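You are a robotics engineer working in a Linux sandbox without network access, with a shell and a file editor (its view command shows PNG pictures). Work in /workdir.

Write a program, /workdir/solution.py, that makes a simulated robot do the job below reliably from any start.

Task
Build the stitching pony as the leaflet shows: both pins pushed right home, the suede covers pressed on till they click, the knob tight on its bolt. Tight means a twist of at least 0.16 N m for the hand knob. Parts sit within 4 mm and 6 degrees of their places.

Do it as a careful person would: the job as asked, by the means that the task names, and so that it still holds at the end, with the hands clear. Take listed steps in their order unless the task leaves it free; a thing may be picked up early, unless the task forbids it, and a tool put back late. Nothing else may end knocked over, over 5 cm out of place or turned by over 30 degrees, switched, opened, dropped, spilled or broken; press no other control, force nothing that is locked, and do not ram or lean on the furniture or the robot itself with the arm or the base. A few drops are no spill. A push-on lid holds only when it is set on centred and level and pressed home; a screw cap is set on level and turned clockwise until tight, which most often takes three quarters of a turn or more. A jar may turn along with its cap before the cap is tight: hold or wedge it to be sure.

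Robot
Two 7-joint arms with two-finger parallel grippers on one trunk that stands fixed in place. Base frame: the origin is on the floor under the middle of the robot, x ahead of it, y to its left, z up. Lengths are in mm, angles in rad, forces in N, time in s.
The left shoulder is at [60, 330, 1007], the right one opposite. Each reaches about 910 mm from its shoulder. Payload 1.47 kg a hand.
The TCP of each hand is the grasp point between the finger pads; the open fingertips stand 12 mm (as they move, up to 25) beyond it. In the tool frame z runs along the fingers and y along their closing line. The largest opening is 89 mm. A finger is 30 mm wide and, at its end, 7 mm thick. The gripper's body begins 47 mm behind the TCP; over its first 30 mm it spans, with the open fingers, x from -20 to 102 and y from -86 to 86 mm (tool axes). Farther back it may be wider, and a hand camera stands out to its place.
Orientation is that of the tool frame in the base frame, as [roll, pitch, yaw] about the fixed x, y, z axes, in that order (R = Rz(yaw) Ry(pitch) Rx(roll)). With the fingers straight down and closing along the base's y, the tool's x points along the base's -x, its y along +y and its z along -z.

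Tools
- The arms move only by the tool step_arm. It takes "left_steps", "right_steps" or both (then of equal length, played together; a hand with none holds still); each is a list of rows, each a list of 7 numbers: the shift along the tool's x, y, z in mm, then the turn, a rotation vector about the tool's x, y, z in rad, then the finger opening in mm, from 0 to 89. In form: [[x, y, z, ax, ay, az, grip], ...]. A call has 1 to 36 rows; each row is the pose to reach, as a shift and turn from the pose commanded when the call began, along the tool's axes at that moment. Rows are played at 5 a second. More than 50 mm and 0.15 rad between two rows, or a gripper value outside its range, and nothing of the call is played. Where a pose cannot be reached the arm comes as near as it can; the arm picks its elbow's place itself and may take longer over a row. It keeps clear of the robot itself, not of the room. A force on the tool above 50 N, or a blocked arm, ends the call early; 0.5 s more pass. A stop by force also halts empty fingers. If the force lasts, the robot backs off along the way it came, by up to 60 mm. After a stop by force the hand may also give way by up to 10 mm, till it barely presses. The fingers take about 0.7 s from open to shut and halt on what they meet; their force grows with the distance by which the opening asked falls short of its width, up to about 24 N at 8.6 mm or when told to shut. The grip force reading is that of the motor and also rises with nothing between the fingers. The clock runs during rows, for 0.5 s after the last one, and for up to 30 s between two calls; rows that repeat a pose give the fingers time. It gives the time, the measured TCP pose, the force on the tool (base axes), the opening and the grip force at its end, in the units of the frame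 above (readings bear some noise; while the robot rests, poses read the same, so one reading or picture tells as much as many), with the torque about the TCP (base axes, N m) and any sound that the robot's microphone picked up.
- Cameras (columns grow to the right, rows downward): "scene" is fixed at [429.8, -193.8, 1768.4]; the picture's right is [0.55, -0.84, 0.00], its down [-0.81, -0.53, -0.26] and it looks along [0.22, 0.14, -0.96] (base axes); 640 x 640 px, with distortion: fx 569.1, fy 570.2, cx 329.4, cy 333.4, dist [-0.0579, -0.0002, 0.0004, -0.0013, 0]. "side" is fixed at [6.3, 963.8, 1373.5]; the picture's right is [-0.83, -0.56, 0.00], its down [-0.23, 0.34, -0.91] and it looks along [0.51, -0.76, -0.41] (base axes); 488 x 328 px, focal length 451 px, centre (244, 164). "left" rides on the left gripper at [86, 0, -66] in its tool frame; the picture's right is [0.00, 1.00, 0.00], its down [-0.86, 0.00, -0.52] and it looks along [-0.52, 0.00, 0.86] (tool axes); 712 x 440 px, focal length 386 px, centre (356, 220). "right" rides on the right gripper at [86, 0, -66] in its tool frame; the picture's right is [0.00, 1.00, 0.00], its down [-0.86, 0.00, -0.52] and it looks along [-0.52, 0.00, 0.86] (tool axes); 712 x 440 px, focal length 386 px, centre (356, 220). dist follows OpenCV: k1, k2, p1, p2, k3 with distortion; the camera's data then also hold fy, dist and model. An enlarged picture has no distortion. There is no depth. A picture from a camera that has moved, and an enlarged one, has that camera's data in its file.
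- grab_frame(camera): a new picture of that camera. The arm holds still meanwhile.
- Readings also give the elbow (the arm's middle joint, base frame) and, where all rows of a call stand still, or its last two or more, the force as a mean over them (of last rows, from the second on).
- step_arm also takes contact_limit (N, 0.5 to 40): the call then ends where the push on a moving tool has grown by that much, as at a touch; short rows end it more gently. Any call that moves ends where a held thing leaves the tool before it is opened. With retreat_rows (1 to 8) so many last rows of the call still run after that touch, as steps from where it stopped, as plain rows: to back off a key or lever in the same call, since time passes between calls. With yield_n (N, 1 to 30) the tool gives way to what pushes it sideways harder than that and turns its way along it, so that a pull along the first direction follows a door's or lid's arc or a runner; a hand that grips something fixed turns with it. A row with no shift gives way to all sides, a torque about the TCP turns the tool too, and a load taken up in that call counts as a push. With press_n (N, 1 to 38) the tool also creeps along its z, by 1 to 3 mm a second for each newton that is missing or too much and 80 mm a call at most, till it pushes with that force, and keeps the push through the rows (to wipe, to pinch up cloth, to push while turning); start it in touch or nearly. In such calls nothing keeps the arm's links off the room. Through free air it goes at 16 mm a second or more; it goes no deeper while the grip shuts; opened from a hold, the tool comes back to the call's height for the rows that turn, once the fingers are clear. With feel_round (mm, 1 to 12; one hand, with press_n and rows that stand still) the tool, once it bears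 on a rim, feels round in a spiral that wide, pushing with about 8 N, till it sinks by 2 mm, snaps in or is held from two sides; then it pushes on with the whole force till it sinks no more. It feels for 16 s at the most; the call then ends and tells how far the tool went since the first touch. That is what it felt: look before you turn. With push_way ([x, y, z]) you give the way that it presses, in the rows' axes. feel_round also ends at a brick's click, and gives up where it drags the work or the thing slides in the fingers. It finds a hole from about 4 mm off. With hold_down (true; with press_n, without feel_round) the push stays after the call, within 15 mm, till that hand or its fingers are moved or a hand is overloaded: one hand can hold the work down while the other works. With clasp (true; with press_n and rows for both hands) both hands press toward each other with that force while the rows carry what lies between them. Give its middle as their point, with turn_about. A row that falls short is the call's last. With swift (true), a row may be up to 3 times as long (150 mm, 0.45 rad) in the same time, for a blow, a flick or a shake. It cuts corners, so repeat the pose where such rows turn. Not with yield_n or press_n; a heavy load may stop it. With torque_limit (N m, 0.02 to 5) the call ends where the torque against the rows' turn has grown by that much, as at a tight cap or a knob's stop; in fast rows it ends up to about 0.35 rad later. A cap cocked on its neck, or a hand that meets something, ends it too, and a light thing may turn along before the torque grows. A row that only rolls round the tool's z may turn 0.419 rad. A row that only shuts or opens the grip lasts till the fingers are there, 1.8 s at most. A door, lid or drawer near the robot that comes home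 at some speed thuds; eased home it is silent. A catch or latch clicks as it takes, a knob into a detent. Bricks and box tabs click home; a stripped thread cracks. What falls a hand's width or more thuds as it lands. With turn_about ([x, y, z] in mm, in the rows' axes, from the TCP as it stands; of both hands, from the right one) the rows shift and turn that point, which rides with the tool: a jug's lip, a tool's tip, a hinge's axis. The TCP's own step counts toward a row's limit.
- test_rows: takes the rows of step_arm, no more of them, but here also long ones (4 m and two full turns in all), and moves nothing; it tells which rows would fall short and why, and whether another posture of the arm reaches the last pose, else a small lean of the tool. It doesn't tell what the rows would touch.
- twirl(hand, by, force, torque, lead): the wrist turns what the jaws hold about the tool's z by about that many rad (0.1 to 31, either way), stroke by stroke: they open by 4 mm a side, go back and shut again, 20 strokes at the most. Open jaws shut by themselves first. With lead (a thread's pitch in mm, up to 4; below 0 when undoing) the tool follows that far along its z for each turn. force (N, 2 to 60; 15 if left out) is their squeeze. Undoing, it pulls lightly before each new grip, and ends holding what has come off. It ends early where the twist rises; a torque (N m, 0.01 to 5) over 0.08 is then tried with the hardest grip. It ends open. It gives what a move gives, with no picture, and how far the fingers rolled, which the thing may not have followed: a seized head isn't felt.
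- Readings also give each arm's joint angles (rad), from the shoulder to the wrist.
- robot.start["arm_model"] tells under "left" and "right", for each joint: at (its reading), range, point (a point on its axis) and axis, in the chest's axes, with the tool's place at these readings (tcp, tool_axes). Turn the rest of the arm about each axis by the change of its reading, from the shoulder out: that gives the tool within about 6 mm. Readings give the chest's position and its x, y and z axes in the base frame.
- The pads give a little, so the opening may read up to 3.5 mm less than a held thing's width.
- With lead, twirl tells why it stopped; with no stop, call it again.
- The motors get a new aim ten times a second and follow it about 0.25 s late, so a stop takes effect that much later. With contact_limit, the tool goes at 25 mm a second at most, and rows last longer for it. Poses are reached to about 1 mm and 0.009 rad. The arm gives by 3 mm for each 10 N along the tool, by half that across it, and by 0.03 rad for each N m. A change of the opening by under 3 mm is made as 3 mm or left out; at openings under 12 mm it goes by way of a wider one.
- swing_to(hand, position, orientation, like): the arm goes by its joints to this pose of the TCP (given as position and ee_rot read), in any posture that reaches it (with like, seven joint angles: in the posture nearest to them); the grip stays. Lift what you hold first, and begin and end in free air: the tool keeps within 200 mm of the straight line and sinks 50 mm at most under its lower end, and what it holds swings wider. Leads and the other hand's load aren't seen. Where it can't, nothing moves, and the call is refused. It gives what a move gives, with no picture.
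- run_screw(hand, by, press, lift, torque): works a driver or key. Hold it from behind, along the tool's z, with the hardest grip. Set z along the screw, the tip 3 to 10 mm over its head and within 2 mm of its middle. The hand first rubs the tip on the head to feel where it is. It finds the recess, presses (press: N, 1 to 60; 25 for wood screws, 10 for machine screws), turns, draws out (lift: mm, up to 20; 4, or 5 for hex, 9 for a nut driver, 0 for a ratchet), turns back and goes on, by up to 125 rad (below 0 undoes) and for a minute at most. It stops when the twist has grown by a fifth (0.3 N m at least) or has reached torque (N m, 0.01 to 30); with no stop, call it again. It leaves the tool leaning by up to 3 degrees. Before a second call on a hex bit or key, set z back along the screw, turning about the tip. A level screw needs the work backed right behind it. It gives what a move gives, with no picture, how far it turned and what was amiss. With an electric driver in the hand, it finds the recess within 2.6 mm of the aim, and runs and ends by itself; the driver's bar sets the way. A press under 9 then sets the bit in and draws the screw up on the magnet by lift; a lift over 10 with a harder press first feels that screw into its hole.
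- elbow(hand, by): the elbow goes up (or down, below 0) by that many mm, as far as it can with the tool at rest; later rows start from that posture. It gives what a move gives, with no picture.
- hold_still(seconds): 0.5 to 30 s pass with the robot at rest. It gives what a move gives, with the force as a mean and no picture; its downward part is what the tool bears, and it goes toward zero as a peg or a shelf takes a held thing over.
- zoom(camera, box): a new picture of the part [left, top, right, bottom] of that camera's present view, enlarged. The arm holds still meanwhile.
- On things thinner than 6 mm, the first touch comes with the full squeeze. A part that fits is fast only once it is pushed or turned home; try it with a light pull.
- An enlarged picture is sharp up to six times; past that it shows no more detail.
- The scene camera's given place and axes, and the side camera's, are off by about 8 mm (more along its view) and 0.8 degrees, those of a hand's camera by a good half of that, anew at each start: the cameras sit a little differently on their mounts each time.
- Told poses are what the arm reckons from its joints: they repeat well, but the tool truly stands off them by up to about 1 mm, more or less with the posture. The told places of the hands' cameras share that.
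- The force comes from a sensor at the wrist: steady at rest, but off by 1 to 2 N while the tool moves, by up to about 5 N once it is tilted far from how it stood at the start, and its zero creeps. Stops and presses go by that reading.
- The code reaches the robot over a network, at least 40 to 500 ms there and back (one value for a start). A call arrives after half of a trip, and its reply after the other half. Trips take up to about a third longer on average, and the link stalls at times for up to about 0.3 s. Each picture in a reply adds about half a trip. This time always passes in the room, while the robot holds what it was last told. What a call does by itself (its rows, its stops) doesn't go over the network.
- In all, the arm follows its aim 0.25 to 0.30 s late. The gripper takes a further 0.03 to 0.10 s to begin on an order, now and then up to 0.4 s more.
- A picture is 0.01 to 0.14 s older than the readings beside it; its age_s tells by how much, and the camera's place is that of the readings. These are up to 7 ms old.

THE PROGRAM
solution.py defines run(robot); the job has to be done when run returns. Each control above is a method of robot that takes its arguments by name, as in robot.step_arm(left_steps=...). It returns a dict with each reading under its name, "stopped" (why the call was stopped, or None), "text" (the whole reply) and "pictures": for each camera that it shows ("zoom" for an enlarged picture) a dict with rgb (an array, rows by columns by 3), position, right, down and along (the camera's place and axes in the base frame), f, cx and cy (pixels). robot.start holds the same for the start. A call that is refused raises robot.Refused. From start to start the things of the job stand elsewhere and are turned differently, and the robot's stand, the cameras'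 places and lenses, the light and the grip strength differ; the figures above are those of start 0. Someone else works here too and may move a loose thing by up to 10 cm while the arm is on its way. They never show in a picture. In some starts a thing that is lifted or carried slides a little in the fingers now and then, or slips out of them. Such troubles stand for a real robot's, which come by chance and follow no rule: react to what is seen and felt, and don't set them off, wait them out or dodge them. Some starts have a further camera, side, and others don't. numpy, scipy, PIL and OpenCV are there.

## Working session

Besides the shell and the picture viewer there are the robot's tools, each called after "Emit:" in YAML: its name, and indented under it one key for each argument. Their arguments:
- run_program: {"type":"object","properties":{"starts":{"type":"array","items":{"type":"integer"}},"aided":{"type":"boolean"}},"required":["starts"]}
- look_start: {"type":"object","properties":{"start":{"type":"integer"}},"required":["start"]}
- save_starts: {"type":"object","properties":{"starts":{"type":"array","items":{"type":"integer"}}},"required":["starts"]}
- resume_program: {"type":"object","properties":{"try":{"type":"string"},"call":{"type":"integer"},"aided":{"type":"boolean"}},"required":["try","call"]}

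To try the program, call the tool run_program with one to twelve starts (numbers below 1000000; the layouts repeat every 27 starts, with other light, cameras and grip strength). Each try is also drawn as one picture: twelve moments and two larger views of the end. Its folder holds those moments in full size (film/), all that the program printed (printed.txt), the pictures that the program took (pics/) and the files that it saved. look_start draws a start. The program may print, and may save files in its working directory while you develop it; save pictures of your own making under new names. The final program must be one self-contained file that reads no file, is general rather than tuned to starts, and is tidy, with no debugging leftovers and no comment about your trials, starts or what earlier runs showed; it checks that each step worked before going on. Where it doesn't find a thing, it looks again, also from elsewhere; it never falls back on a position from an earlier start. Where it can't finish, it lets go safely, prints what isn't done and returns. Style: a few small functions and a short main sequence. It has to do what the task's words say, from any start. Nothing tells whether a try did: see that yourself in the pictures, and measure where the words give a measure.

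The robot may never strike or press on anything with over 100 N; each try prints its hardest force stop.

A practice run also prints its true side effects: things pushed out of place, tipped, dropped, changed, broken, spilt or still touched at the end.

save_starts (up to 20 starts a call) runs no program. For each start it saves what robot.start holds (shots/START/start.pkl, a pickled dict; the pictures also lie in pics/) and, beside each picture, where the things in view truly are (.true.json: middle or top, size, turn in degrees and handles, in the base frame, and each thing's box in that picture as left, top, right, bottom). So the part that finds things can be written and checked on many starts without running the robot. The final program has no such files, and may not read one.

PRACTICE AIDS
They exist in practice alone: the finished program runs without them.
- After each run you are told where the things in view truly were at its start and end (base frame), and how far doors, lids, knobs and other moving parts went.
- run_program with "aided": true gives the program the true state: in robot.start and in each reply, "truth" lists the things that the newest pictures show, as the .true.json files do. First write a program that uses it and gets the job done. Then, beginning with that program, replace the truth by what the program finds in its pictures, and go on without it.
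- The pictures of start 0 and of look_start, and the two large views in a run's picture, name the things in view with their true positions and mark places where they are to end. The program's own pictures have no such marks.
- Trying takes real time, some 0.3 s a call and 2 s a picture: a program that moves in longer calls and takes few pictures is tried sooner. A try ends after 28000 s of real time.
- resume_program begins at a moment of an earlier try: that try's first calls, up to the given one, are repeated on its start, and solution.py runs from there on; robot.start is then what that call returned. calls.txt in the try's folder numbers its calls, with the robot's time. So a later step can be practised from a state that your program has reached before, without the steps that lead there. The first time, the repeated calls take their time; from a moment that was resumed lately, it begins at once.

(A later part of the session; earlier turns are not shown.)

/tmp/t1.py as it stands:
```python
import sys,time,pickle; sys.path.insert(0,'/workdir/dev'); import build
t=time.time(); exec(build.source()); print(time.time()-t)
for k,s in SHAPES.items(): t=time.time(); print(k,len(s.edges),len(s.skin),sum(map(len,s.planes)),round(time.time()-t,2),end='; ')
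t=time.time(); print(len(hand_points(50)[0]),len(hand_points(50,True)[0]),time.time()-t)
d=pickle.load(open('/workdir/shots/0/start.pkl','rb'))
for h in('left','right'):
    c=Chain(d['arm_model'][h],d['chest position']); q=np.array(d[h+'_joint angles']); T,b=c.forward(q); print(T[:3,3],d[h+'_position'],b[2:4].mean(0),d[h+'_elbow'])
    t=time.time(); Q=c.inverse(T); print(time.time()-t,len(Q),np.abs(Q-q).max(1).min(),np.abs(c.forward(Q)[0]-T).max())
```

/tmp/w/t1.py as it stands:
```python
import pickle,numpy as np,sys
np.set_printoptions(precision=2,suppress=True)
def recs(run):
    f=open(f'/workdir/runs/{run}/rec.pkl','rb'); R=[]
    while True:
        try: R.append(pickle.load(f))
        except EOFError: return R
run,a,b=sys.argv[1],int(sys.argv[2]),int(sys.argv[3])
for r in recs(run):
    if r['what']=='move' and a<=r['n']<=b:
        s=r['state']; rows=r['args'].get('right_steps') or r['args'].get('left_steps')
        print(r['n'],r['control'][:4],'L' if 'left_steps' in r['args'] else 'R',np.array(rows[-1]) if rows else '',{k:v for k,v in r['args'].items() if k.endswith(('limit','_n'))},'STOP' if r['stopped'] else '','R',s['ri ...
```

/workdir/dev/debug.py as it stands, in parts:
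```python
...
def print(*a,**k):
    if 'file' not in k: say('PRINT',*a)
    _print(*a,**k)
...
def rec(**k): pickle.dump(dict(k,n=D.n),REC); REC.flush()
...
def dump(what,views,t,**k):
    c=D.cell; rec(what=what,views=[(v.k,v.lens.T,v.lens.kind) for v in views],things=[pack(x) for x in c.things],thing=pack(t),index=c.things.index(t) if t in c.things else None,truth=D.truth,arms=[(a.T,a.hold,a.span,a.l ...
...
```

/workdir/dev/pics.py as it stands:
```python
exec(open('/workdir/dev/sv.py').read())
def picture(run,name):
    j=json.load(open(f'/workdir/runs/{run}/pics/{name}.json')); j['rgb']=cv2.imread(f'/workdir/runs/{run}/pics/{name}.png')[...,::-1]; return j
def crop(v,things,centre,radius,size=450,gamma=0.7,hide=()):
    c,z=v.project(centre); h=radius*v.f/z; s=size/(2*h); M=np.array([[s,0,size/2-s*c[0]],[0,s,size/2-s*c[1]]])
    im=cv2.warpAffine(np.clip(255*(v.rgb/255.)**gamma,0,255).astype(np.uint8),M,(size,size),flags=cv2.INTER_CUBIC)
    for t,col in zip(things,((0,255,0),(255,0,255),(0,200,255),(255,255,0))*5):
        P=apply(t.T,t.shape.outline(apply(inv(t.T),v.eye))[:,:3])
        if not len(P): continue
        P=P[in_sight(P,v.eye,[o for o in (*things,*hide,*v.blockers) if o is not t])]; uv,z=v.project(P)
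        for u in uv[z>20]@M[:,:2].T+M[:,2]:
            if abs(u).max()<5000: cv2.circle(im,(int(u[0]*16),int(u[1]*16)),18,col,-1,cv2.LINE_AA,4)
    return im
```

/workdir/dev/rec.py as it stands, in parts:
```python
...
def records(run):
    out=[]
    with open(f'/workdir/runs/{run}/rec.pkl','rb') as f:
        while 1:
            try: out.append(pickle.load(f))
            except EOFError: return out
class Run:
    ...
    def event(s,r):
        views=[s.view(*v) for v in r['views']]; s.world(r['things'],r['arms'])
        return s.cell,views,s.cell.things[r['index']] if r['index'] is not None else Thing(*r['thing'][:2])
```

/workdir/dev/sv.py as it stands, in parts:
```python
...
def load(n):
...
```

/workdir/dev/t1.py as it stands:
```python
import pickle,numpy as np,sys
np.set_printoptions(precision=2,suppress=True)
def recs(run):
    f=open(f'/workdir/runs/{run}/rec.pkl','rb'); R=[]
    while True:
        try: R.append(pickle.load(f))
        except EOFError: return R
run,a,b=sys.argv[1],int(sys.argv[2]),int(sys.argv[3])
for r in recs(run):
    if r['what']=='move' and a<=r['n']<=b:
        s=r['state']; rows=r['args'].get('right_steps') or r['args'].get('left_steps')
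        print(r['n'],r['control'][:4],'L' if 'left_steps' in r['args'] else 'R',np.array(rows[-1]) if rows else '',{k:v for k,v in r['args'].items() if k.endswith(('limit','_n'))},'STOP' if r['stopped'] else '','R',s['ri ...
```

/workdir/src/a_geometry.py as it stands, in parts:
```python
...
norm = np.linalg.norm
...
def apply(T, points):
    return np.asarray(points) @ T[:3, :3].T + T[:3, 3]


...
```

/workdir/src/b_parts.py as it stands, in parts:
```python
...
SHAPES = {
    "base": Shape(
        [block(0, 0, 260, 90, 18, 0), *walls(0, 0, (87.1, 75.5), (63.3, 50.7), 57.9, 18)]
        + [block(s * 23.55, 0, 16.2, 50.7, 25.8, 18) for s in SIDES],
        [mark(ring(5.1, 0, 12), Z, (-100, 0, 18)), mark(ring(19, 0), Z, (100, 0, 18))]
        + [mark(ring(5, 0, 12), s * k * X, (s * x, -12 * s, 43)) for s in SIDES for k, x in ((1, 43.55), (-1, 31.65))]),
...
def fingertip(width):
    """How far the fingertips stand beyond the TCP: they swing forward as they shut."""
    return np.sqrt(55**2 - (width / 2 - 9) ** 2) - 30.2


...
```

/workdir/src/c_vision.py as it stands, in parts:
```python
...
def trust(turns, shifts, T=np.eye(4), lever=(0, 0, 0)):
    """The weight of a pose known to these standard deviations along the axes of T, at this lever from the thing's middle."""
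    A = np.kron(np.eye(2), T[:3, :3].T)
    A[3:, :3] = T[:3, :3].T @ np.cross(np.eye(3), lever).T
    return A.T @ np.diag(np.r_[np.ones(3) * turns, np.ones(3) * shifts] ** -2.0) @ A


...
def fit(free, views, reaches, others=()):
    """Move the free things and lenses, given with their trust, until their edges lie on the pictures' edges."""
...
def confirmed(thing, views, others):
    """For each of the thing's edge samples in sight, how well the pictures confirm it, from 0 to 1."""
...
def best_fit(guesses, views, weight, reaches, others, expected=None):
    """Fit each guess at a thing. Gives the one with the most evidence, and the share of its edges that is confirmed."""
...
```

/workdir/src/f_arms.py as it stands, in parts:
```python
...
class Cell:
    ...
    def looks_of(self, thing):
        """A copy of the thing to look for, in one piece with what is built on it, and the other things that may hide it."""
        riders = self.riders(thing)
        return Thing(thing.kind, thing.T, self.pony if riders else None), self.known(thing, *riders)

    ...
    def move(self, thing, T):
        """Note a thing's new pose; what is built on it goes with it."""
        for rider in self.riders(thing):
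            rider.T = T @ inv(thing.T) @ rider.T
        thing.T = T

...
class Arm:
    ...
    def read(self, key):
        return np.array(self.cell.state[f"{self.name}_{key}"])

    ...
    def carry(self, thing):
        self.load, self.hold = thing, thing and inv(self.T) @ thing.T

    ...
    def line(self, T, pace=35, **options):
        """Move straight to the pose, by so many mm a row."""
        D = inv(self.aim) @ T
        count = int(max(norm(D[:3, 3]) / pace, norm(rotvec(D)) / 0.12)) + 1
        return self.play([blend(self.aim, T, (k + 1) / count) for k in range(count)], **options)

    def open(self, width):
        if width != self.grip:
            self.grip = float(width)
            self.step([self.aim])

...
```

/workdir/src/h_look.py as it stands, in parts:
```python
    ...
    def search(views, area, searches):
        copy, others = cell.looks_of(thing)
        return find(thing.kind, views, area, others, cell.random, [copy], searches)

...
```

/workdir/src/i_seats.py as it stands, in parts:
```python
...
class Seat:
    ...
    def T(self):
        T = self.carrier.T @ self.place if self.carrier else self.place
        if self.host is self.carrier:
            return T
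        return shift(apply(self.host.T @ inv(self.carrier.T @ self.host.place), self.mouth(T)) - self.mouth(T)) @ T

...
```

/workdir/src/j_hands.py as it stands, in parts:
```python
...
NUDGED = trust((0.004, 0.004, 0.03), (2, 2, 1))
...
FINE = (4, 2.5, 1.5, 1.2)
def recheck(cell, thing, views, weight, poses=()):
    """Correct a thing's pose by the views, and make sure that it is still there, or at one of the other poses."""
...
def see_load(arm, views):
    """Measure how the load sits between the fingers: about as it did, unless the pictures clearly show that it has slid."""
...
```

View /tmp/m.jpg

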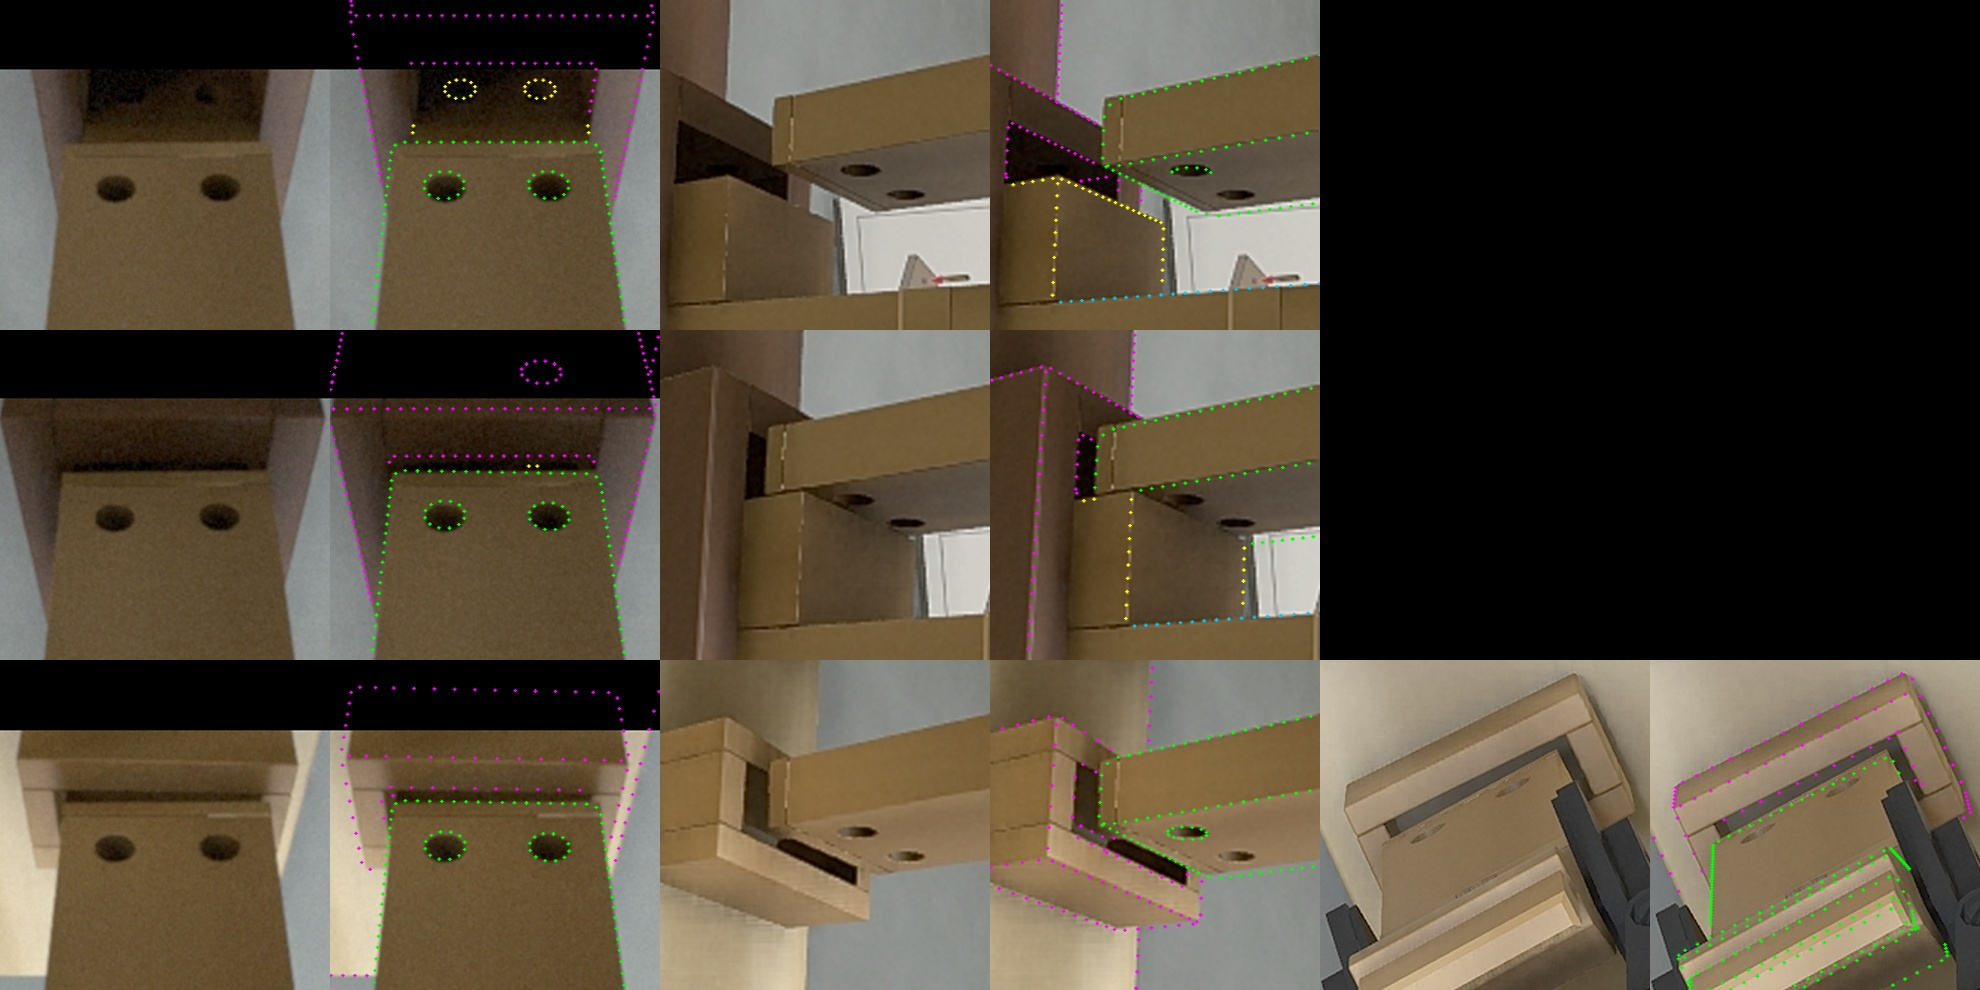

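```bash
mkdir -p /tmp/w && cd /workdir && cat > dev/rel.py <<'EOF'
# rel.py : relative error load-vs-host (by truth) for variants of the seat measurement
exec(open('/workdir/dev/rec.py').read())
import sys
def tru(truth,t):
    c=[np.array(x['centre']) for x in truth if NAMES.get(x['name'])==t.kind]
    if not c: return None
    m=apply(t.T,SHAPES[t.kind].middle); return m-min(c,key=lambda p:norm(p-m))
def events(R):
    by=collections.defaultdict(list)
    for r in R.recs:
        if r['what'] in('recheck','load'): by[r['n']].append(r)
    for n,rs in by.items():
        if rs[0]['what']=='recheck' and rs[-1]['what']=='load' and len(rs[0]['views'])>1: yield n,rs
def old(cell,views,arm,carrier,host,r):
    recheck(cell,carrier,views,NUDGED,*r['poses'])
    if host is not carrier:
        host.T=carrier.T@host.place; recheck(cell,host,views,trust(0.015,0.5,lever=host.T[:3,3]-host.middle))
    see_load(arm,views)
def mk(drift,reaches,joint):
  def new(cell,views,arm,carrier,host,r):
    lenses={v.lens:drift for v in views[1:]}
    copy,others=cell.looks_of(carrier)
    copy=best_fit([copy,*map(copy.at,r['poses'][0])],views,NUDGED,FINE,others).thing
    fit({copy:NUDGED,**lenses},views,reaches,others); cell.move(carrier,copy.T)
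    if joint:
        see_load(arm,views); t=arm.load; pads=(fingertip(arm.span)-8)*Z
        w=trust((0.03,0.12,0.03),(3,0.5,3),arm.T,apply(arm.T,pads)-t.middle)
        fit({copy:NUDGED,t:w,**lenses},views,reaches,[o for o in others if o is not t]); cell.move(carrier,copy.T); arm.carry(t)
    if host is not carrier:
        host.T=carrier.T@host.place; recheck(cell,host,views,trust(0.015,0.5,lever=host.T[:3,3]-host.middle))
    if not joint: see_load(arm,views)
  return new
V={'old':old,'wide':mk(trust(0.003,1.5),(6,4,2.5,1.5,1.2),0),'joint':mk(trust(0.003,1.5),(6,4,2.5,1.5,1.2),1)}
if __name__=='__main__':
  out=[]
  for run in sys.argv[1:]:
    R=Run(run); seen=collections.Counter(); last=None
    for n,rs in events(R):
        k=rs[-1]['thing'][0]; key=(k,rs[0]['thing'][0]); seen[key]+=1
        if last and last[0]==key and n-last[1]<9: last=(key,n); continue
        last=(key,n); row=[]
        for name,f in V.items():
            cell,views,carrier=R.event(rs[0]); arm=getattr(cell,rs[-1]['arm']); host=cell.things[rs[1]['index']] if len(rs)>2 else carrier
            try: f(cell,views,arm,carrier,host,rs[0])
            except Trouble: row.append(np.full(4,np.nan)); continue
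            a,b=tru(rs[0]['truth'],arm.load),tru(rs[0]['truth'],host)
            c,o=cell.looks_of(carrier)
            row.append(np.r_[a-b if a is not None and b is not None else np.full(3,np.nan),confirmed(c,views[:1],o).mean()])
        out.append((run,n,k,host.kind,np.array(row)))
  pickle.dump(out,open('/tmp/w/rel_%s.pkl'%sys.argv[1],'wb'))
EOF
export OMP_NUM_THREADS=1 OPENBLAS_NUM_THREADS=1
(time python3 dev/rel.py 036_start1 036_start0 036_start4 036_start6 & python3 dev/rel.py 036_start9 036_start14 036_start17; wait) 2>&1 | tail -5
cat > /tmp/w/relshow.py <<'EOF'
import pickle,numpy as np,collections
np.set_printoptions(precision=2,suppress=True,linewidth=200)
out=pickle.load(open('/tmp/w/rel_036_start1.pkl','rb'))+pickle.load(open('/tmp/w/rel_036_start9.pkl','rb'))
g=collections.defaultdict(list)
for run,n,k,h,row in out: g[k,h].append(row)
for key,rows in g.items():
    a=np.array(rows); print(key,len(a))
    for j in range(a.shape[1]): print('   mean',np.nanmean(a[:,j],0),'sd',np.nanstd(a[:,j,:3],0))
for run,n,k,h,row in out:
    if run=='036_start1' and k=='jaw': print(n,h,row.ravel())
EOF
python3 /tmp/w/relshow.py
```

```text
real	4m30.332s
user	4m28.028s
sys	0m0.894s
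('spacer', 'base') 7
   mean [0.15 0.45 0.69 0.92] sd [0.34 0.35 0.43]
   mean [0.13 0.48 0.71 0.92] sd [0.35 0.34 0.44]
   mean [0.04 0.37 0.68 0.93] sd [0.43 0.27 0.4 ]
('jaw', 'base') 15
   mean [-0.24 -0.12 -0.28  0.55] sd [0.3  0.48 1.48]
   mean [-0.23 -0.13 -0.2   0.58] sd [0.34 0.47 1.35]
   mean [-0.21 -0.15  0.08  0.65] sd [0.46 0.46 0.59]
('jaw', 'jaw board') 1
   mean [ 0.41 -1.37  0.42  0.62] sd [0. 0. 0.]
   mean [ 0.36 -1.41  0.1   0.65] sd [0. 0. 0.]
   mean [ 0.65 -1.16  0.04  0.71] sd [0. 0. 0.]
('pin', 'base') 32
   mean [-0.02 -0.08  0.27  0.71] sd [0.48 0.6  0.84]
   mean [-0.03 -0.07  0.31  0.74] sd [0.47 0.63 0.65]
   mean [-0.01  0.02  0.23  0.78] sd [0.46 0.58 0.56]
('cover', 'jaw') 16
   mean [0.08 0.11 0.13 0.75] sd [0.59 0.68 1.55]
   mean [0.05 0.12 0.07 0.79] sd [0.74 0.62 1.55]
   mean [0.04 0.08 0.68 0.79] sd [0.72 0.69 1.56]
('bolt', 'jaw') 12
   mean [ 0.26 -0.99 -0.05  0.84] sd [0.29 0.4  0.54]
   mean [ 0.26 -0.97 -0.02  0.85] sd [0.29 0.38 0.54]
   mean [ 0.27 -0.94  0.09  0.86] sd [0.31 0.36 0.43]
('washer', 'bolt') 13
   mean [-0.41  0.83 -0.45  0.84] sd [0.56 0.79 0.6 ]
   mean [-0.48  0.87 -0.46  0.84] sd [0.57 0.75 0.68]
   mean [-0.05  0.98 -0.66  0.85] sd [0.75 0.91 0.84]
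('knob', 'bolt') 34
   mean [-0.08  5.61 -2.16  0.68] sd [1.01 5.22 1.16]
   mean [-0.07  5.77 -2.25  0.68] sd [0.98 5.13 1.07]
   mean [ 0.04  5.16 -2.29  0.69] sd [0.86 4.57 0.85]
('wax', 'base') 2
   mean [-0.69 -0.29  0.3   0.79] sd [0.27 0.18 0.13]
   mean [-0.68 -0.31  0.37  0.79] sd [0.28 0.17 0.13]
   mean [-0.63 -0.38  0.5   0.79] sd [0.27 0.16 0.17]
('post', 'base') 2
   mean [-0.08 -0.16  0.34  0.82] sd [0.85 0.46 0.12]
   mean [-0.16 -0.1   0.29  0.82] sd [0.74 0.51 0.04]
   mean [-0.12 -0.08  0.21  0.83] sd [0.67 0.48 0.14]
('reel', 'post') 2
   mean [-0.52  0.21  0.22  0.87] sd [0.84 0.18 0.21]
   mean [-0.52  0.11  0.2   0.87] sd [0.84 0.07 0.1 ]
   mean [-0.36  0.17  0.22  0.88] sd [0.72 0.23 0.12]
('pin', 'jaw board') 1
   mean [ 4.78 -0.12  0.82  0.49] sd [0. 0. 0.]
   mean [ 0.37 -0.58  0.29  0.75] sd [0. 0. 0.]
   mean [ 0.24 -0.46  0.41  0.77] sd [0. 0. 0.]
('washer', 'parts board') 1
   mean [-0.26 -8.91  0.78  0.48] sd [0. 0. 0.]
   mean [-0.19 -7.42  0.8   0.48] sd [0. 0. 0.]
   mean [ 0.03 -2.    1.58  0.67] sd [0. 0. 0.]
156 base [-0.29  0.32 -4.59  0.   -0.27  0.32 -4.35  0.    0.68  0.01 -0.45  0.48]
201 base [-0.3   0.54  1.12  0.67 -0.21  0.47  0.29  0.77 -0.13  0.57 -0.15  0.82]
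277 jaw board [ 0.41 -1.37  0.42  0.62  0.36 -1.41  0.1   0.65  0.65 -1.16  0.04  0.71]
386 base [ 0.35 -0.49  0.47  0.7   0.36 -0.07  0.38  0.83  0.43 -0.36  0.47  0.82]
```

```bash
cd /workdir && cat > /tmp/w/y1.py <<'EOF'
exec(open('/workdir/dev/rec.py').read())
np.set_printoptions(precision=2,suppress=True,linewidth=200)
R=Run('036_start1')
rs=[r for r in R.recs if r['what']=='load' and r['thing'][0]=='jaw' and r['n'] in (156,206,211,216,289,295,301,386)]
for r in rs:
    T=r['thing'][1]; m=apply(T,SHAPES['jaw'].middle)
    x=min([x for x in r['truth'] if x['name']=='pony jaw'],key=lambda x:norm(x['centre']-m))
    b=[x for x in r['truth'] if x['name'] in('pony base','jaw board','pony jaw board')]
    print(r['n'],'model yaw %.2f'%np.degrees(np.arctan2(T[1,0],T[0,0])),'z',np.degrees(T[:3,2]),'foot',T[:3,3],'true',x['centre'],x['yaw'],x['tilt'],x.get('size'))
    for t in r['things']:
        if t[0] in('base','jaw board'): print('     ',t[0],'%.2f'%np.degrees(np.arctan2(t[1][1,0],t[1][0,0])),t[1][:3,3],[(y['centre'],y['yaw']) for y in b if (y['name']=='pony base')==(t[0]=='base')])
print(x)
EOF
python3 /tmp/w/y1.py; python3 dev/t1.py 036_start1 200 216 | cut -c1-200
```

```text
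156 model yaw 91.24 z [-0.38 -0.09 57.29] foot [721.54 -22.9  828.6 ] true [721.0, -18.0, 924.0] 91.0 1 [30.0, 50.0, 190.0]
      base -89.14 [720.63  -0.47 740.65] [([720.0, -1.0, 769.0], -89.0)]
      jaw board -89.83 [635.71 290.64 740.39] [([635.0, 290.0, 758.0], -90.0)]
206 model yaw -88.77 z [-0.25 -0.01 57.3 ] foot [721.83  24.08 802.23] true [721.0, 16.0, 896.0] -88.0 1 [30.0, 50.0, 190.0]
      base -88.78 [721.81   0.39 740.34] [([721.0, -1.0, 769.0], -89.0)]
      jaw board -89.83 [635.71 290.64 740.39] []
211 model yaw -88.91 z [-0.09  0.26 57.3 ] foot [721.73  23.7  802.48] true [721.0, 16.0, 897.0] -87.0 0 [30.0, 50.0, 190.0]
      base -88.75 [721.74   0.69 740.28] [([721.0, -1.0, 769.0], -89.0)]
      jaw board -89.83 [635.71 290.64 740.39] []
216 model yaw -88.45 z [-0.31 -0.11 57.29] foot [721.5   24.25 802.46] true [720.0, 16.0, 897.0] -87.0 1 [30.0, 50.0, 190.0]
      base -88.77 [722.     0.22 740.42] [([721.0, -1.0, 769.0], -89.0)]
      jaw board -89.83 [635.71 290.64 740.39] [([635.0, 290.0, 758.0], -90.0)]
289 model yaw -89.79 z [-0.24  0.09 57.3 ] foot [723.31 273.06 781.73] true [722.0, 265.0, 876.0] -88.0 1 [30.0, 50.0, 190.0]
      base -88.68 [721.73   0.54 740.22] [([721.0, -1.0, 769.0], -89.0)]
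      jaw board -89.82 [635.74 290.96 740.62] [([635.0, 290.0, 758.0], -90.0)]
295 model yaw -89.72 z [ 0.14 -0.29 57.29] foot [720.04 270.78 780.73] true [719.0, 263.0, 875.0] -88.0 0 [30.0, 50.0, 190.0]
      base -88.68 [721.73   0.54 740.22] [([721.0, -1.0, 769.0], -89.0)]
      jaw board -89.60 [635.55 291.6  740.32] [([635.0, 290.0, 758.0], -90.0)]
301 model yaw -89.25 z [-0.18  0.07 57.3 ] foot [722.16 272.83 781.89] true [721.0, 265.0, 876.0] -87.0 1 [30.0, 50.0, 190.0]
      base -88.68 [721.73   0.54 740.22] [([721.0, -1.0, 769.0], -89.0)]
      jaw board -89.53 [635.71 291.65 740.21] [([635.0, 290.0, 758.0], -90.0)]
386 model yaw -88.86 z [-0.05 -0.01 57.3 ] foot [721.93  23.04 828.85] true [721.0, 16.0, 923.0] -89.0 1 [30.0, 50.0, 190.0]
      base -88.75 [721.68   0.27 740.64] [([721.0, -1.0, 769.0], -89.0)]
      jaw board -89.53 [635.73 291.73 740.23] [([634.0, 290.0, 758.0], -90.0)]
{'name': 'pony jaw', 'centre': [721.0, 16.0, 923.0], 'size': [30.0, 50.0, 190.0], 'yaw': -89.0, 'tilt': 1, 'foot_top_z': [828.0, 1018.0]}
202 step L [ 3.97  1.72  8.12 -0.    0.01  0.    0.  ] {}  R [620.3, -75.9, 888.9] [-0.4, 0.3, 0.1] L [720.1, 25.1, 939.4] [0.1, -0.8, -1.0]
203 step L [14.56 -0.21 26.03  0.   -0.   -0.    0.  ] {'contact_limit': 6} STOP R [620.3, -76.0, 888.9] [-0.3, 0.2, 0.0] L [720.7, 24.7, 918.9] [-0.1, -1.1, -0.3]
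204 step L [-1.96  0.04 -3.49  0.    0.    0.    0.  ] {}  R [620.3, -75.9, 888.9] [-0.3, 0.1, -0.1] L [720.9, 25.1, 922.9] [-0.2, -0.4, -1.3]
207 step L [ 0.47  0.66 -0.72 -0.01 -0.   -0.02  0.  ] {}  R [620.4, -76.0, 888.9] [-0.4, 0.2, 0.0] L [721.2, 26.2, 923.4] [0.2, -0.7, -1.3]
208 step L [20.71 -0.28 36.83 -0.    0.   -0.    0.  ] {'contact_limit': 6} STOP R [620.3, -76.0, 888.9] [-0.3, 0.2, 0.0] L [721.1, 26.0, 919.9] [0.3, -0.5, 0.0]
209 step L [-1.97  0.03 -3.48  0.    0.    0.    0.  ] {}  R [620.4, -75.9, 888.9] [-0.3, 0.3, 0.1] L [721.0, 26.3, 923.8] [0.2, -0.4, -1.6]
212 step L [-0.45 -1.1   0.29 -0.    0.   -0.    0.  ] {}  R [620.4, -76.0, 888.9] [-0.3, 0.2, 0.0] L [719.9, 25.0, 923.6] [-0.1, -0.3, -1.4]
213 step L [21.08 -0.27 37.22  0.   -0.    0.    0.  ] {'contact_limit': 6} STOP R [620.3, -76.0, 889.0] [-0.5, 0.1, 0.1] L [720.1, 25.6, 920.1] [-0.2, -0.5, 0.4]
214 step L [-1.96  0.03 -3.49  0.    0.    0.    0.  ] {}  R [620.3, -75.9, 888.9] [-0.4, 0.2, 0.1] L [719.9, 25.8, 923.8] [0.0, -0.6, -1.3]
```

```bash
cd /workdir && cat > /tmp/w/y2.py <<'EOF'
exec(open('/workdir/dev/rec.py').read())
np.set_printoptions(precision=1,suppress=True,linewidth=200)
for run in '0 1 4 6 7 9 14 17'.split():
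  recs=records('036_start'+run); last=None; line=[]
  for r in recs:
    if r['what']=='load' and r['thing'][0] in('jaw','spacer','cover') and len(r['views'])>1:
        kind,T=r['thing'][:2]; m=apply(T,SHAPES[kind].middle); tool=r['arms'][r['arm']=='right'][0]
        xs=[x for x in r['truth'] if NAMES.get(x['name'])==kind]
        if not xs or T[2,2]<0.99: continue
        x=min(xs,key=lambda x:norm(x['centre']-m)); w=lambda a:(a+45)%90-45
        if abs(tool[2,1])>0.2: continue
        model=np.degrees(np.arctan2(T[1,0],T[0,0])); pads=np.degrees(np.arctan2(tool[1,1],tool[0,1]))
        key=(r['index'],r['arm'],round(tool[2,2],1))
        if key!=last: line.append(f"\n {run} {kind} {r['arm'][0]} tilt {np.degrees(np.arccos(-tool[2,2])):.0f} n={r['n']}:"); c=0
        last=key; c+=1
        if c<6: line.append(f"({w(model-x['yaw']):.1f} {w(pads-x['yaw']):.1f})")
  print(*line,end='')
EOF
python3 /tmp/w/y2.py
```

```text
 0 spacer r tilt 41 n=103: (0.6 0.7) 
 0 spacer r tilt 46 n=108: (0.7 0.6) (0.2 0.1) 
 0 jaw l tilt 0 n=143: (-0.3 -0.1) (-0.9 -0.6) 
 0 jaw l tilt 45 n=176: (0.7 0.3) (0.6 1.0) (0.5 1.0) (0.4 0.9) (0.4 0.9) 
 0 cover l tilt 90 n=376: (0.1 0.1) (-0.2 -0.4) 
 0 cover l tilt 44 n=424: (-0.1 -0.1) 
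 0 cover l tilt 39 n=430: (-0.9 -0.1) (-1.1 -0.3) (-1.1 -0.3) (-0.2 -0.2) (0.3 0.2) 
 0 cover l tilt 45 n=546: (0.0 0.0) 
 0 cover l tilt 40 n=552: (-1.0 -0.3) (-1.1 -0.4) (-0.2 0.5) (-0.2 0.0) (-0.2 -0.1) 
 0 cover l tilt 90 n=696: (-0.1 0.1) 
 0 cover l tilt 95 n=701: (0.0 -0.0)
 1 spacer r tilt 17 n=111: (-0.1 0.4) (-1.0 -0.1) (-0.5 0.4) (-0.5 0.4) 
 1 jaw r tilt 61 n=156: (0.2 0.5) (-0.3 0.0) (-0.3 0.0) (-0.3 0.0) 
 1 jaw l tilt 30 n=201: (-0.5 -0.5) (-0.8 -0.5) (-1.9 -0.5) (-1.5 0.0) (-2.0 -0.5) 
 1 jaw l tilt 45 n=386: (0.1 0.2) (-0.5 -0.3) 
 1 cover l tilt 91 n=525: (-0.1 -0.1) (-0.2 -0.2) 
 1 cover l tilt 60 n=562: (0.1 0.4) (-0.1 0.4)
 4 spacer r tilt 0 n=107: (-1.3 -0.0) (-1.3 -0.1) (-1.6 -0.3) 
 4 jaw l tilt 89 n=149: (0.9 1.0) (-0.2 -0.0) (0.3 0.5) (-0.1 -0.0) 
 4 jaw l tilt 30 n=198: (-0.3 0.3) (-0.3 0.3) (-0.2 0.3) 
 4 cover r tilt 59 n=354: (-0.1 -0.1) (0.4 -0.0) 
 4 cover l tilt 89 n=420: (-0.0 -0.1) (0.1 0.1)
 6 spacer r tilt 38 n=101: (-0.2 0.3) 
 6 spacer r tilt 30 n=105: (0.2 0.3) 
 6 jaw r tilt 44 n=137: (-0.2 -0.1) (-0.3 -0.1) (-0.1 -0.1) (0.5 0.4) 
 6 jaw l tilt 46 n=186: (-0.2 -0.1) (-0.2 -0.1) 
 6 cover r tilt 32 n=328: (-0.0 0.0) 
 6 cover r tilt 47 n=333: (-0.5 0.1) 
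 6 cover l tilt 105 n=360: (0.5 0.4) (0.1 0.0)
 7 spacer r tilt 30 n=104: (2.1 0.7) (1.3 0.2) (1.9 0.8) 
 7 jaw r tilt 75 n=147: (1.2 0.6) (0.1 1.3) 
 7 jaw l tilt 30 n=186: (-0.3 -0.0) (0.1 0.3) 
 7 cover l tilt 35 n=322: (0.2 0.2) 
 7 cover l tilt 46 n=327: (0.6 0.7) 
 7 cover r tilt 1 n=360: (0.3 0.4) (0.5 0.6) (0.5 0.6) (0.3 0.6) (-0.2 0.1) 
 7 cover r tilt 30 n=1040: (-0.5 -0.5) (-0.2 -0.4) (-0.2 -0.5) (-0.1 -0.5) (-0.1 -0.5) 
 7 cover r tilt 3 n=1143: (0.4 -0.0) (0.5 0.1) (0.5 0.1) (-0.0 -0.4) (0.5 0.0)
 9 spacer r tilt 0 n=107: (0.3 0.4) (-0.2 -0.1) 
 9 jaw r tilt 45 n=141: (0.0 0.1) (-0.0 0.1) (-0.0 0.1) 
 9 jaw l tilt 45 n=183: (-0.9 -0.8) (-0.1 -0.6) 
 9 cover l tilt 84 n=317: (-0.4 -0.2) (-0.5 0.1) 
 9 cover l tilt 90 n=328: (0.1 0.2) 
 9 cover l tilt 59 n=359: (-0.4 -0.4) (-0.6 -0.6)
 14 spacer r tilt 37 n=102: (0.0 -0.2) 
 14 spacer r tilt 44 n=106: (0.0 0.0) 
 14 jaw l tilt 89 n=137: (0.1 0.2) (0.0 0.1) 
 14 jaw l tilt 1 n=175: (0.1 -0.0) (-0.1 -0.4) 
 14 cover l tilt 56 n=346: (0.8 1.1) (-0.5 0.4) 
 14 cover l tilt 93 n=381: (-0.2 -0.7) 
 14 cover l tilt 97 n=386: (-0.4 -0.9)
 17 spacer r tilt 30 n=98: (-0.0 -0.0) (0.0 -0.0) (0.0 0.0) 
 17 jaw l tilt 0 n=138: (0.2 0.2) (0.1 0.2) (0.0 0.2) (-0.0 0.2) (-0.0 0.2) 
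 17 jaw l tilt 1 n=195: (-0.0 -0.3) (0.4 0.2) 
 17 cover l tilt 90 n=474: (-0.5 -0.6) (-0.6 -0.7) 
 17 cover l tilt 0 n=513: (0.7 0.7) (0.8 0.8)
```

```bash
cd /workdir && python3 dev/t1.py 036_start9 573 596 | cut -c1-200 | sed 's/  */ /g'; echo; python3 dev/t1.py 036_start9 653 674 | cut -c1-200| sed 's/  */ /g'
```

```text
573 step L [0. 0. 0. 0. 0. 0. 0.] {} R [501.3, -195.6, 870.0] [-0.3, 0.9, -0.4] L [521.8, -50.3, 865.5] [-0.2, -0.8, 3.3]
577 step R [11.64 2.26 0.5 -0. 0. -0.01 0. ] {} R [503.0, -184.4, 872.2] [-0.5, 0.7, -0.2] L [521.8, -50.1, 865.5] [0.1, -1.1, 3.9]
578 step R [32.91 -0.33 -0.15 -0. 0. -0. 0. ] {'contact_limit': 6} STOP R [503.2, -176.0, 871.4] [-0.7, 0.5, -0.3] L [522.5, -47.5, 865.3] [0.5, -0.7, 2.7]
579 step R [-4. -0. 0.02 0. 0. 0. 0. ] {} R [502.7, -179.9, 872.1] [-0.4, 0.8, -0.5] L [522.5, -47.6, 865.3] [0.2, -0.7, 2.2]
583 step R [-0.86 0.23 0.44 -0. 0. 0. 0. ] {} R [503.6, -181.6, 872.2] [-0.4, 0.7, -0.3] L [522.5, -47.6, 865.3] [0.1, -1.0, 1.9]
584 step R [29.32 -0.13 -0.19 -0. -0. 0. 0. ] {'contact_limit': 6} STOP R [503.8, -173.9, 872.0] [-0.4, 0.8, -0.1] L [522.8, -45.6, 865.4] [0.1, -0.5, 1.4]
585 step R [-4. -0.01 0.02 0. 0. 0. 0. ] {} R [503.1, -177.6, 871.7] [-0.6, 0.9, -0.3] L [522.9, -45.6, 865.4] [-0.5, -1.1, 1.3]
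589 step R [ 0.17 -1.73 -2.03 -0. -0. 0. 0. ] {} R [501.0, -178.0, 871.9] [-0.4, 1.0, -0.4] L [522.9, -45.6, 865.4] [-0.1, -0.9, 1.4]
590 step R [26.28 -0.26 -0.15 -0. -0. 0. 0. ] {'contact_limit': 6} R [501.3, -152.7, 870.7] [-0.4, -2.5, 1.2] L [522.9, -45.4, 865.5] [-0.8, 0.2, 1.4]
594 step R [ 0. 0. 0. 0. 0. 0. 40.] {} R [502.1, -152.6, 871.6] [0.1, -2.5, 1.2] L [522.9, -45.2, 865.5] [-0.6, 0.3, 1.1]
595 step R [ -0. 0. -60. 0. 0. 0. 40.] {} R [444.7, -150.2, 891.1] [-0.3, 0.7, -0.2] L [522.6, -45.9, 865.4] [-1.3, -1.2, 1.4]
596 step L [ 0. 0. 0. 0. 0. 0. 34.] {} R [445.0, -150.4, 890.8] [-0.4, 0.7, -0.1] L [523.0, -45.6, 865.5] [-0.4, -1.0, 1.2]

653 step L [0. 0. 0. 0. 0. 0. 0.] {} R [519.9, -205.8, 863.1] [-0.6, 0.3, -0.2] L [522.6, -48.0, 865.7] [-0.3, -0.6, 1.8]
657 step R [ 0.56 -0.49 12.15 0.01 -0.02 -0.01 0. ] {} R [519.9, -193.8, 863.6] [-0.7, 0.1, -0.5] L [522.6, -47.9, 865.7] [0.1, -0.7, 1.8]
658 step R [ 0.68 0.33 17.68 0. 0. 0. 0. ] {'contact_limit': 6} STOP R [520.5, -179.6, 863.9] [-1.8, -0.6, -0.1] L [523.2, -45.7, 865.6] [0.2, -0.2, 1.4]
662 step R [ 0. 0. 0.5 -0. 0. 2.09 0. ] {'press_n': 5} R [520.6, -176.5, 865.3] [-2.0, -4.4, 4.3] L [523.8, -43.2, 865.4] [-1.2, 3.1, 1.8]
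663 step R [ 0. 0. -12. 0. 0. 0. 0.] {'contact_limit': 7} R [519.6, -181.7, 865.6] [-0.5, 6.0, 2.7] L [522.3, -48.5, 865.4] [0.2, -5.0, 1.6]
664 step R [ 0. 0. -0.5 -0. 0. -2.1 0. ] {} R [520.6, -187.2, 863.6] [-0.9, 0.5, -0.8] L [523.3, -46.1, 865.8] [-0.7, -1.0, 1.3]
665 step R [-1.14 0.7 9.33 0. -0.01 0. 0. ] {'contact_limit': 4} R [521.8, -179.1, 863.3] [-0.4, -2.4, 1.7] L [523.2, -45.0, 865.8] [-1.9, 0.7, 2.2]
666 step R [ 0. -0. 0.5 0. -0. 2.09 0. ] {'press_n': 8} R [521.8, -175.0, 863.6] [-1.7, -6.4, 5.7] L [524.7, -41.9, 865.6] [-1.8, 4.4, 2.1]
667 step R [ -0. 0. -15. 0. 0. 0. 0.] {'contact_limit': 10} R [519.8, -181.7, 864.3] [-0.1, 6.6, 3.0] L [522.0, -48.9, 865.8] [0.8, -4.7, 1.5]
668 step R [ 0. 0. -0.5 0. 0. -2.09 0. ] {} R [519.9, -183.6, 862.7] [-0.1, 5.5, -1.4] L [521.3, -49.5, 866.1] [-0.1, -4.9, 1.6]
669 step R [ 0.08 0.82 8.22 -0. -0. -0. 0. ] {'contact_limit': 4} R [522.1, -179.6, 862.6] [-0.8, -0.8, 0.1] L [523.5, -45.4, 866.2] [-1.3, -1.4, 3.4]
670 step R [ 0. -0. 0.5 -0. -0. 2.09 0. ] {'press_n': 12} R [523.8, -171.9, 863.5] [-1.9, -10.0, 4.8] L [525.9, -39.2, 865.5] [-1.5, 7.3, 3.4]
671 step R [ 0. 0. -19. 0. 0. 0. 0.] {'contact_limit': 14} R [520.9, -180.9, 864.4] [-0.4, 6.1, 0.8] L [522.6, -48.0, 865.8] [1.2, -4.2, 1.5]
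672 step R [ 0. 0. -0.5 -0. -0. -2.09 0. ] {} R [521.0, -182.3, 862.5] [0.7, 5.1, -0.9] L [521.9, -48.8, 866.1] [-0.4, -4.4, 1.6]
673 step R [ 0.09 -0.26 7.26 -0. 0.01 -0.01 0. ] {'contact_limit': 4} R [521.9, -178.7, 862.8] [-0.1, -1.8, -0.4] L [523.1, -44.9, 865.9] [-1.0, 1.0, 2.4]
674 step R [ 1.66 -1.2 -27.71 -0. -0.02 0. 0. ] {} R [520.7, -205.8, 865.1] [-0.5, 0.3, -0.5] L [523.4, -45.8, 865.6] [0.0, -0.8, 1.6]
```

```bash
cd /workdir && python3 - <<'EOF'
import re,glob,numpy as np
for f in sorted(glob.glob('runs/036_*/log.txt')):
    for l in open(f):
        m=re.search(r'\[(\d+) .*load (\w+) tool d \[(.*?)\] r \[(.*?)\] share (\S+) (\d) views true\[(.*?)\]',l)
        if m:
            d,r,t=[np.array(m[k].split(),float) for k in (3,4,7)]
            if (np.linalg.norm(d)>2.5 or np.linalg.norm(r)>4) and not(f.endswith('7/log.txt') and 'start7' in f and int(m[1])>430) and not (m[2]=='knob' and int(m[6])>1): print(f[9:16],m[1],m[2],d,r,m[5],m[6],'err %.1f'%np.linalg.norm(t))
EOF
grep -h "> " runs/036_start9/log.txt | sed 's/.*> //' | sed 's/[0-9.]\+/N/g' | sort | uniq -c | sort -rn | head -12 | cut -c1-250
```

```text
start0/ 96 spacer [ 1.9 -0.   1.3] [-0.   4.5  0.1] 0.90/68 1 err 2.8
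start0/ 103 spacer [-2.5 -0.4 -0.7] [ 0.5 -4.8  0.2] 0.84/125 2 err 1.4
start0/ 169 jaw [ 3.2 -0.4 -0.8] [-0.1 -0.6 -0.5] 0.88/113 1 err 1.7
start0/ 176 jaw [-4.5 -0.1 -0.9] [0.5 1.3 0.7] 0.77/521 3 err 3.5
start0/ 182 jaw [3.6 0.1 1.9] [ 0.3 -0.1 -0.3] 0.77/524 3 err 1.3
start0/ 376 cover [ 2. -0. -2.] [-0.3  0.7 -0.3] 0.87/394 3 err 1.2
start0/ 424 cover [-0.6 -0.2 -0.1] [ 0.3 -5.8  0.8] 0.69/442 3 err 3.6
start0/ 442 cover [ 0.7  0.1 -1.6] [-0.4 -6.4 -0.7] 0.68/440 3 err 4.0
start0/ 454 cover [ 2.2 -0.   4. ] [-0.2  5.3 -0.2] 0.76/340 3 err 0.7
start0/ 508 cover [-1.  -0.  -4.2] [-0.1 -6.1  0.1] 0.89/109 1 err 4.8
start0/ 546 cover [-0.7 -0.3  0.2] [ 0.2 -5.4  0.8] 0.72/445 3 err 3.9
start0/ 564 cover [ 0.5  0.  -1.6] [-0.3 -7.2 -0.4] 0.70/437 3 err 3.9
start0/ 661 cover [0.8 0.  1. ] [ 0.1 -6.5 -0.1] 0.91/135 1 err 0.6
start0/ 686 cover [ 3.   0.2 -5.5] [0.2 0.2 0. ] 0.78/216 1 err 5.1
start0/ 696 cover [-3.1 -0.3  5. ] [-0.3  3.9 -0.4] 0.89/475 3 err 1.5
start0/ 851 knob [-2.7 -0.5  1.8] [-0.7  1.7  0.1] 0.78/141 1 err 3.7
start1/ 156 jaw [ 3.5 -0.5  0.7] [-0.3 -1.5  0.6] 0.63/490 3 err 3.9
start1/ 162 jaw [-3.2 -0.1 -1.9] [ 0.1  0.3 -0.1] 0.77/423 3 err 0.7
start1/ 414 pin [-1.   0.4  5.5] [ 0.1  8.2 -0.3] 0.81/83 1 err 4.5
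start1/ 423 pin [ 1.  -0.3 -5.9] [-0.1 -7.3  0.4] 0.87/335 3 err 1.6
start1/ 517 cover [-3.3  0.   1.1] [-0.  -0.9 -0. ] 0.89/137 1 err 3.0
start1/ 525 cover [ 2.1  0.1 -2.4] [ 0.   0.7 -0.1] 0.87/308 3 err 1.6
start1/ 530 cover [-0.8  0.   1.2] [-0.1  6.7 -0.1] 0.84/323 3 err 1.8
start1/ 555 cover [-5.2  0.1  1.5] [-0.4  0.3  0.1] 0.91/68 1 err 4.2
start1/ 566 cover [ 2.1  0.  -1.5] [ 0.1  0.4 -0. ] 0.91/84 2 err 1.7
start14 97 spacer [2.4 0.  3. ] [ 0.2  8.4 -0.2] 0.85/51 1 err 3.9
start14 102 spacer [-2.   0.3 -2.6] [-0.5 -7.6 -0.1] 0.86/129 2 err 1.2
start14 128 jaw [0.4 0.6 3.7] [-0.1  0.5 -0. ] 0.75/190 1 err 1.0
start14 200 pin [0.2 0.6 5.7] [ 0.1  7.4 -0.6] 0.78/85 1 err 5.5
start14 211 pin [ 0.2  0.1 -5.2] [-0.2 -7.   0.1] 0.91/326 3 err 0.8
start14 286 pin [-6.2  0.1 -0.8] [-0.1 -0.5 -0.1] 0.81/91 1 err 6.0
start14 296 pin [ 5.5  0.4 -3.3] [-0.2 -2.2 -0.2] 0.84/373 3 err 1.6
start14 338 cover [-2.6  0.   0.8] [ 0.7 -3.8 -0.6] 0.89/138 1 err 1.5
start14 346 cover [ 1.9 -0.1 -1.8] [ 0.4 -0.7  0.3] 0.80/371 3 err 2.1
start14 351 cover [-1.   0.2  0. ] [-0.2  4.2 -0.4] 0.75/238 3 err 0.6
start14 373 cover [-2.6 -0.   1.6] [ 0.6 -2.6 -0.5] 0.90/134 1 err 2.3
start14 381 cover [ 2.1 -0.  -2.4] [-0.1 -3.6  0.2] 0.84/313 3 err 1.1
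start14 386 cover [0.3 0.  1.6] [ 0.2 13.   0.2] 0.82/341 3 err 2.2
start14 410 bolt [-0.6  2.3 -3.4] [-0.7 -2.4 -2. ] 0.74/137 1 err 0.7
start14 592 washer [ 2.8  0.3 -1.9] [-0.3 -1.5 -0.3] 0.76/113 3 err 1.3
start17 187 jaw [-0.5  0.8  3.2] [-1.  -0.2 -0.3] 0.83/159 1 err 2.1
start17 249 pin [ 8.6 -0.1 10.7] [-0.1 18.3  0.1] 0.76/95 3 err 14.1
start17 310 pin [ 8.6  0.1 10.8] [-0.1 18.5 -0.1] 0.77/95 3 err 14.1
start4/ 270 pin [-0.6  0.2  5.4] [ 0.2  7.  -0. ] 0.77/99 1 err 3.7
start4/ 279 pin [ 0.8 -0.  -4.4] [-0.2 -7.4  0.3] 0.85/353 3 err 0.9
start4/ 346 cover [-3.2 -0.  -0.6] [-0.2 -1.4  0.2] 0.88/136 1 err 2.4
start4/ 408 cover [ 1.5 -0.1 -4.3] [-0.1 -0.9 -0.3] 0.76/214 1 err 6.2
start4/ 420 cover [-2.4  0.   3.9] [0.1 2.  0.2] 0.79/474 3 err 1.4
start4/ 425 cover [-0.8  0.1  1.8] [ 0.2 -8.6 -0.1] 0.81/316 3 err 1.5
start4/ 760 knob [-3.   0.3  1.4] [ 0.2 -1.1  0.1] 0.75/141 1 err 2.2
start4/ 1099 knob [-4.1  0.5  2. ] [0.5 2.5 0. ] 0.74/148 1 err 3.0
start6/ 93 spacer [-4.6 -0.   0.4] [-0.3 -7.1  0.4] 0.89/49 1 err 5.1
start6/ 101 spacer [ 4.9  0.6 -0.5] [-0.5  6.8 -0.8] 0.82/176 2 err 1.4
start6/ 265 pin [-0.2  0.9  6.2] [ 0.3  7.7 -0.7] 0.78/85 1 err 5.3
start6/ 274 pin [ 1.9 -0.5 -6. ] [-0.1 -6.8  0.8] 0.84/263 3 err 1.1
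start6/ 321 cover [-2.6  0.  -0.5] [  0.9 -13.1  -0.6] 0.94/112 1 err 1.9
start6/ 328 cover [ 1.  -0.2  1.6] [-0.3 14.9  0.9] 0.89/228 2 err 1.1
start6/ 333 cover [-0.9  0.1 -0.1] [-0.3 -4.6 -0. ] 0.85/280 3 err 1.9
start6/ 365 cover [ 1.8 -0.  -2.5] [-0.   2.4 -0. ] 0.91/208 3 err 2.0
start7/ 225 pin [ 1.7 -0.2 -2. ] [ 0.2 -2.   0.1] 0.83/304 3 err 0.8
start7/ 266 pin [-4.4  0.2  6. ] [-0.   5.3 -0.2] 0.80/105 1 err 5.8
start7/ 275 pin [ 3.   0.2 -7.2] [ 0.  -5.5 -0.3] 0.79/338 3 err 3.0
start7/ 314 cover [-0.9  0.   0. ] [  0.6 -10.5  -0.6] 0.95/111 1 err 1.5
start7/ 322 cover [-0.3 -0.1  3.4] [-0.3 11.2  0.5] 0.85/321 3 err 0.8
start7/ 415 cover [ 0.4 -0.   0.1] [-0.1  6.1  0.1] 0.81/252 2 err 1.9
start9/ 309 cover [-1.4  0.3  2.9] [ 0.3 -6.3 -0.1] 0.89/212 1 err 4.3
start9/ 317 cover [ 1.9 -0.1 -1.8] [0.4 1.  0.3] 0.79/458 3 err 1.6
start9/ 323 cover [ 1.7  0.3 -2.1] [-0.5  4.7 -0.1] 0.89/305 3 err 1.1
     28 stopped in row N (right hand): CONTACT
      5 [-N, -N, -N] local [ -N    N -N]
      3 stopped in row N (left hand): CONTACT
      3 -N Mz -N F [ N -N  N] w N at [ N -N  N] qN -N elbow [ N -N  N]
      2 left hand out of reach, approached as far as the arm can: row N (row N: the arm would meet the other arm; short by N mm and N rad)
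      2 heard: snap
      2 [N, N, -N] local [N  N  N]
      2 [-N, N, -N] local [ N   N  N]
      2 N Mz -N F [-N -N -N ] w N at [ N -N  N] qN -N elbow [ N -N  N]
      2 N Mz -N F [-N -N  N] w N at [ N -N  N] qN -N elbow [ N  -N N]
      2 -N Mz -N F [ N -N -N ] w N at [ N -N  N] qN -N elbow [ N  -N  N ]
      1 stopped in row N (right hand): the torque grew by the amount asked
```

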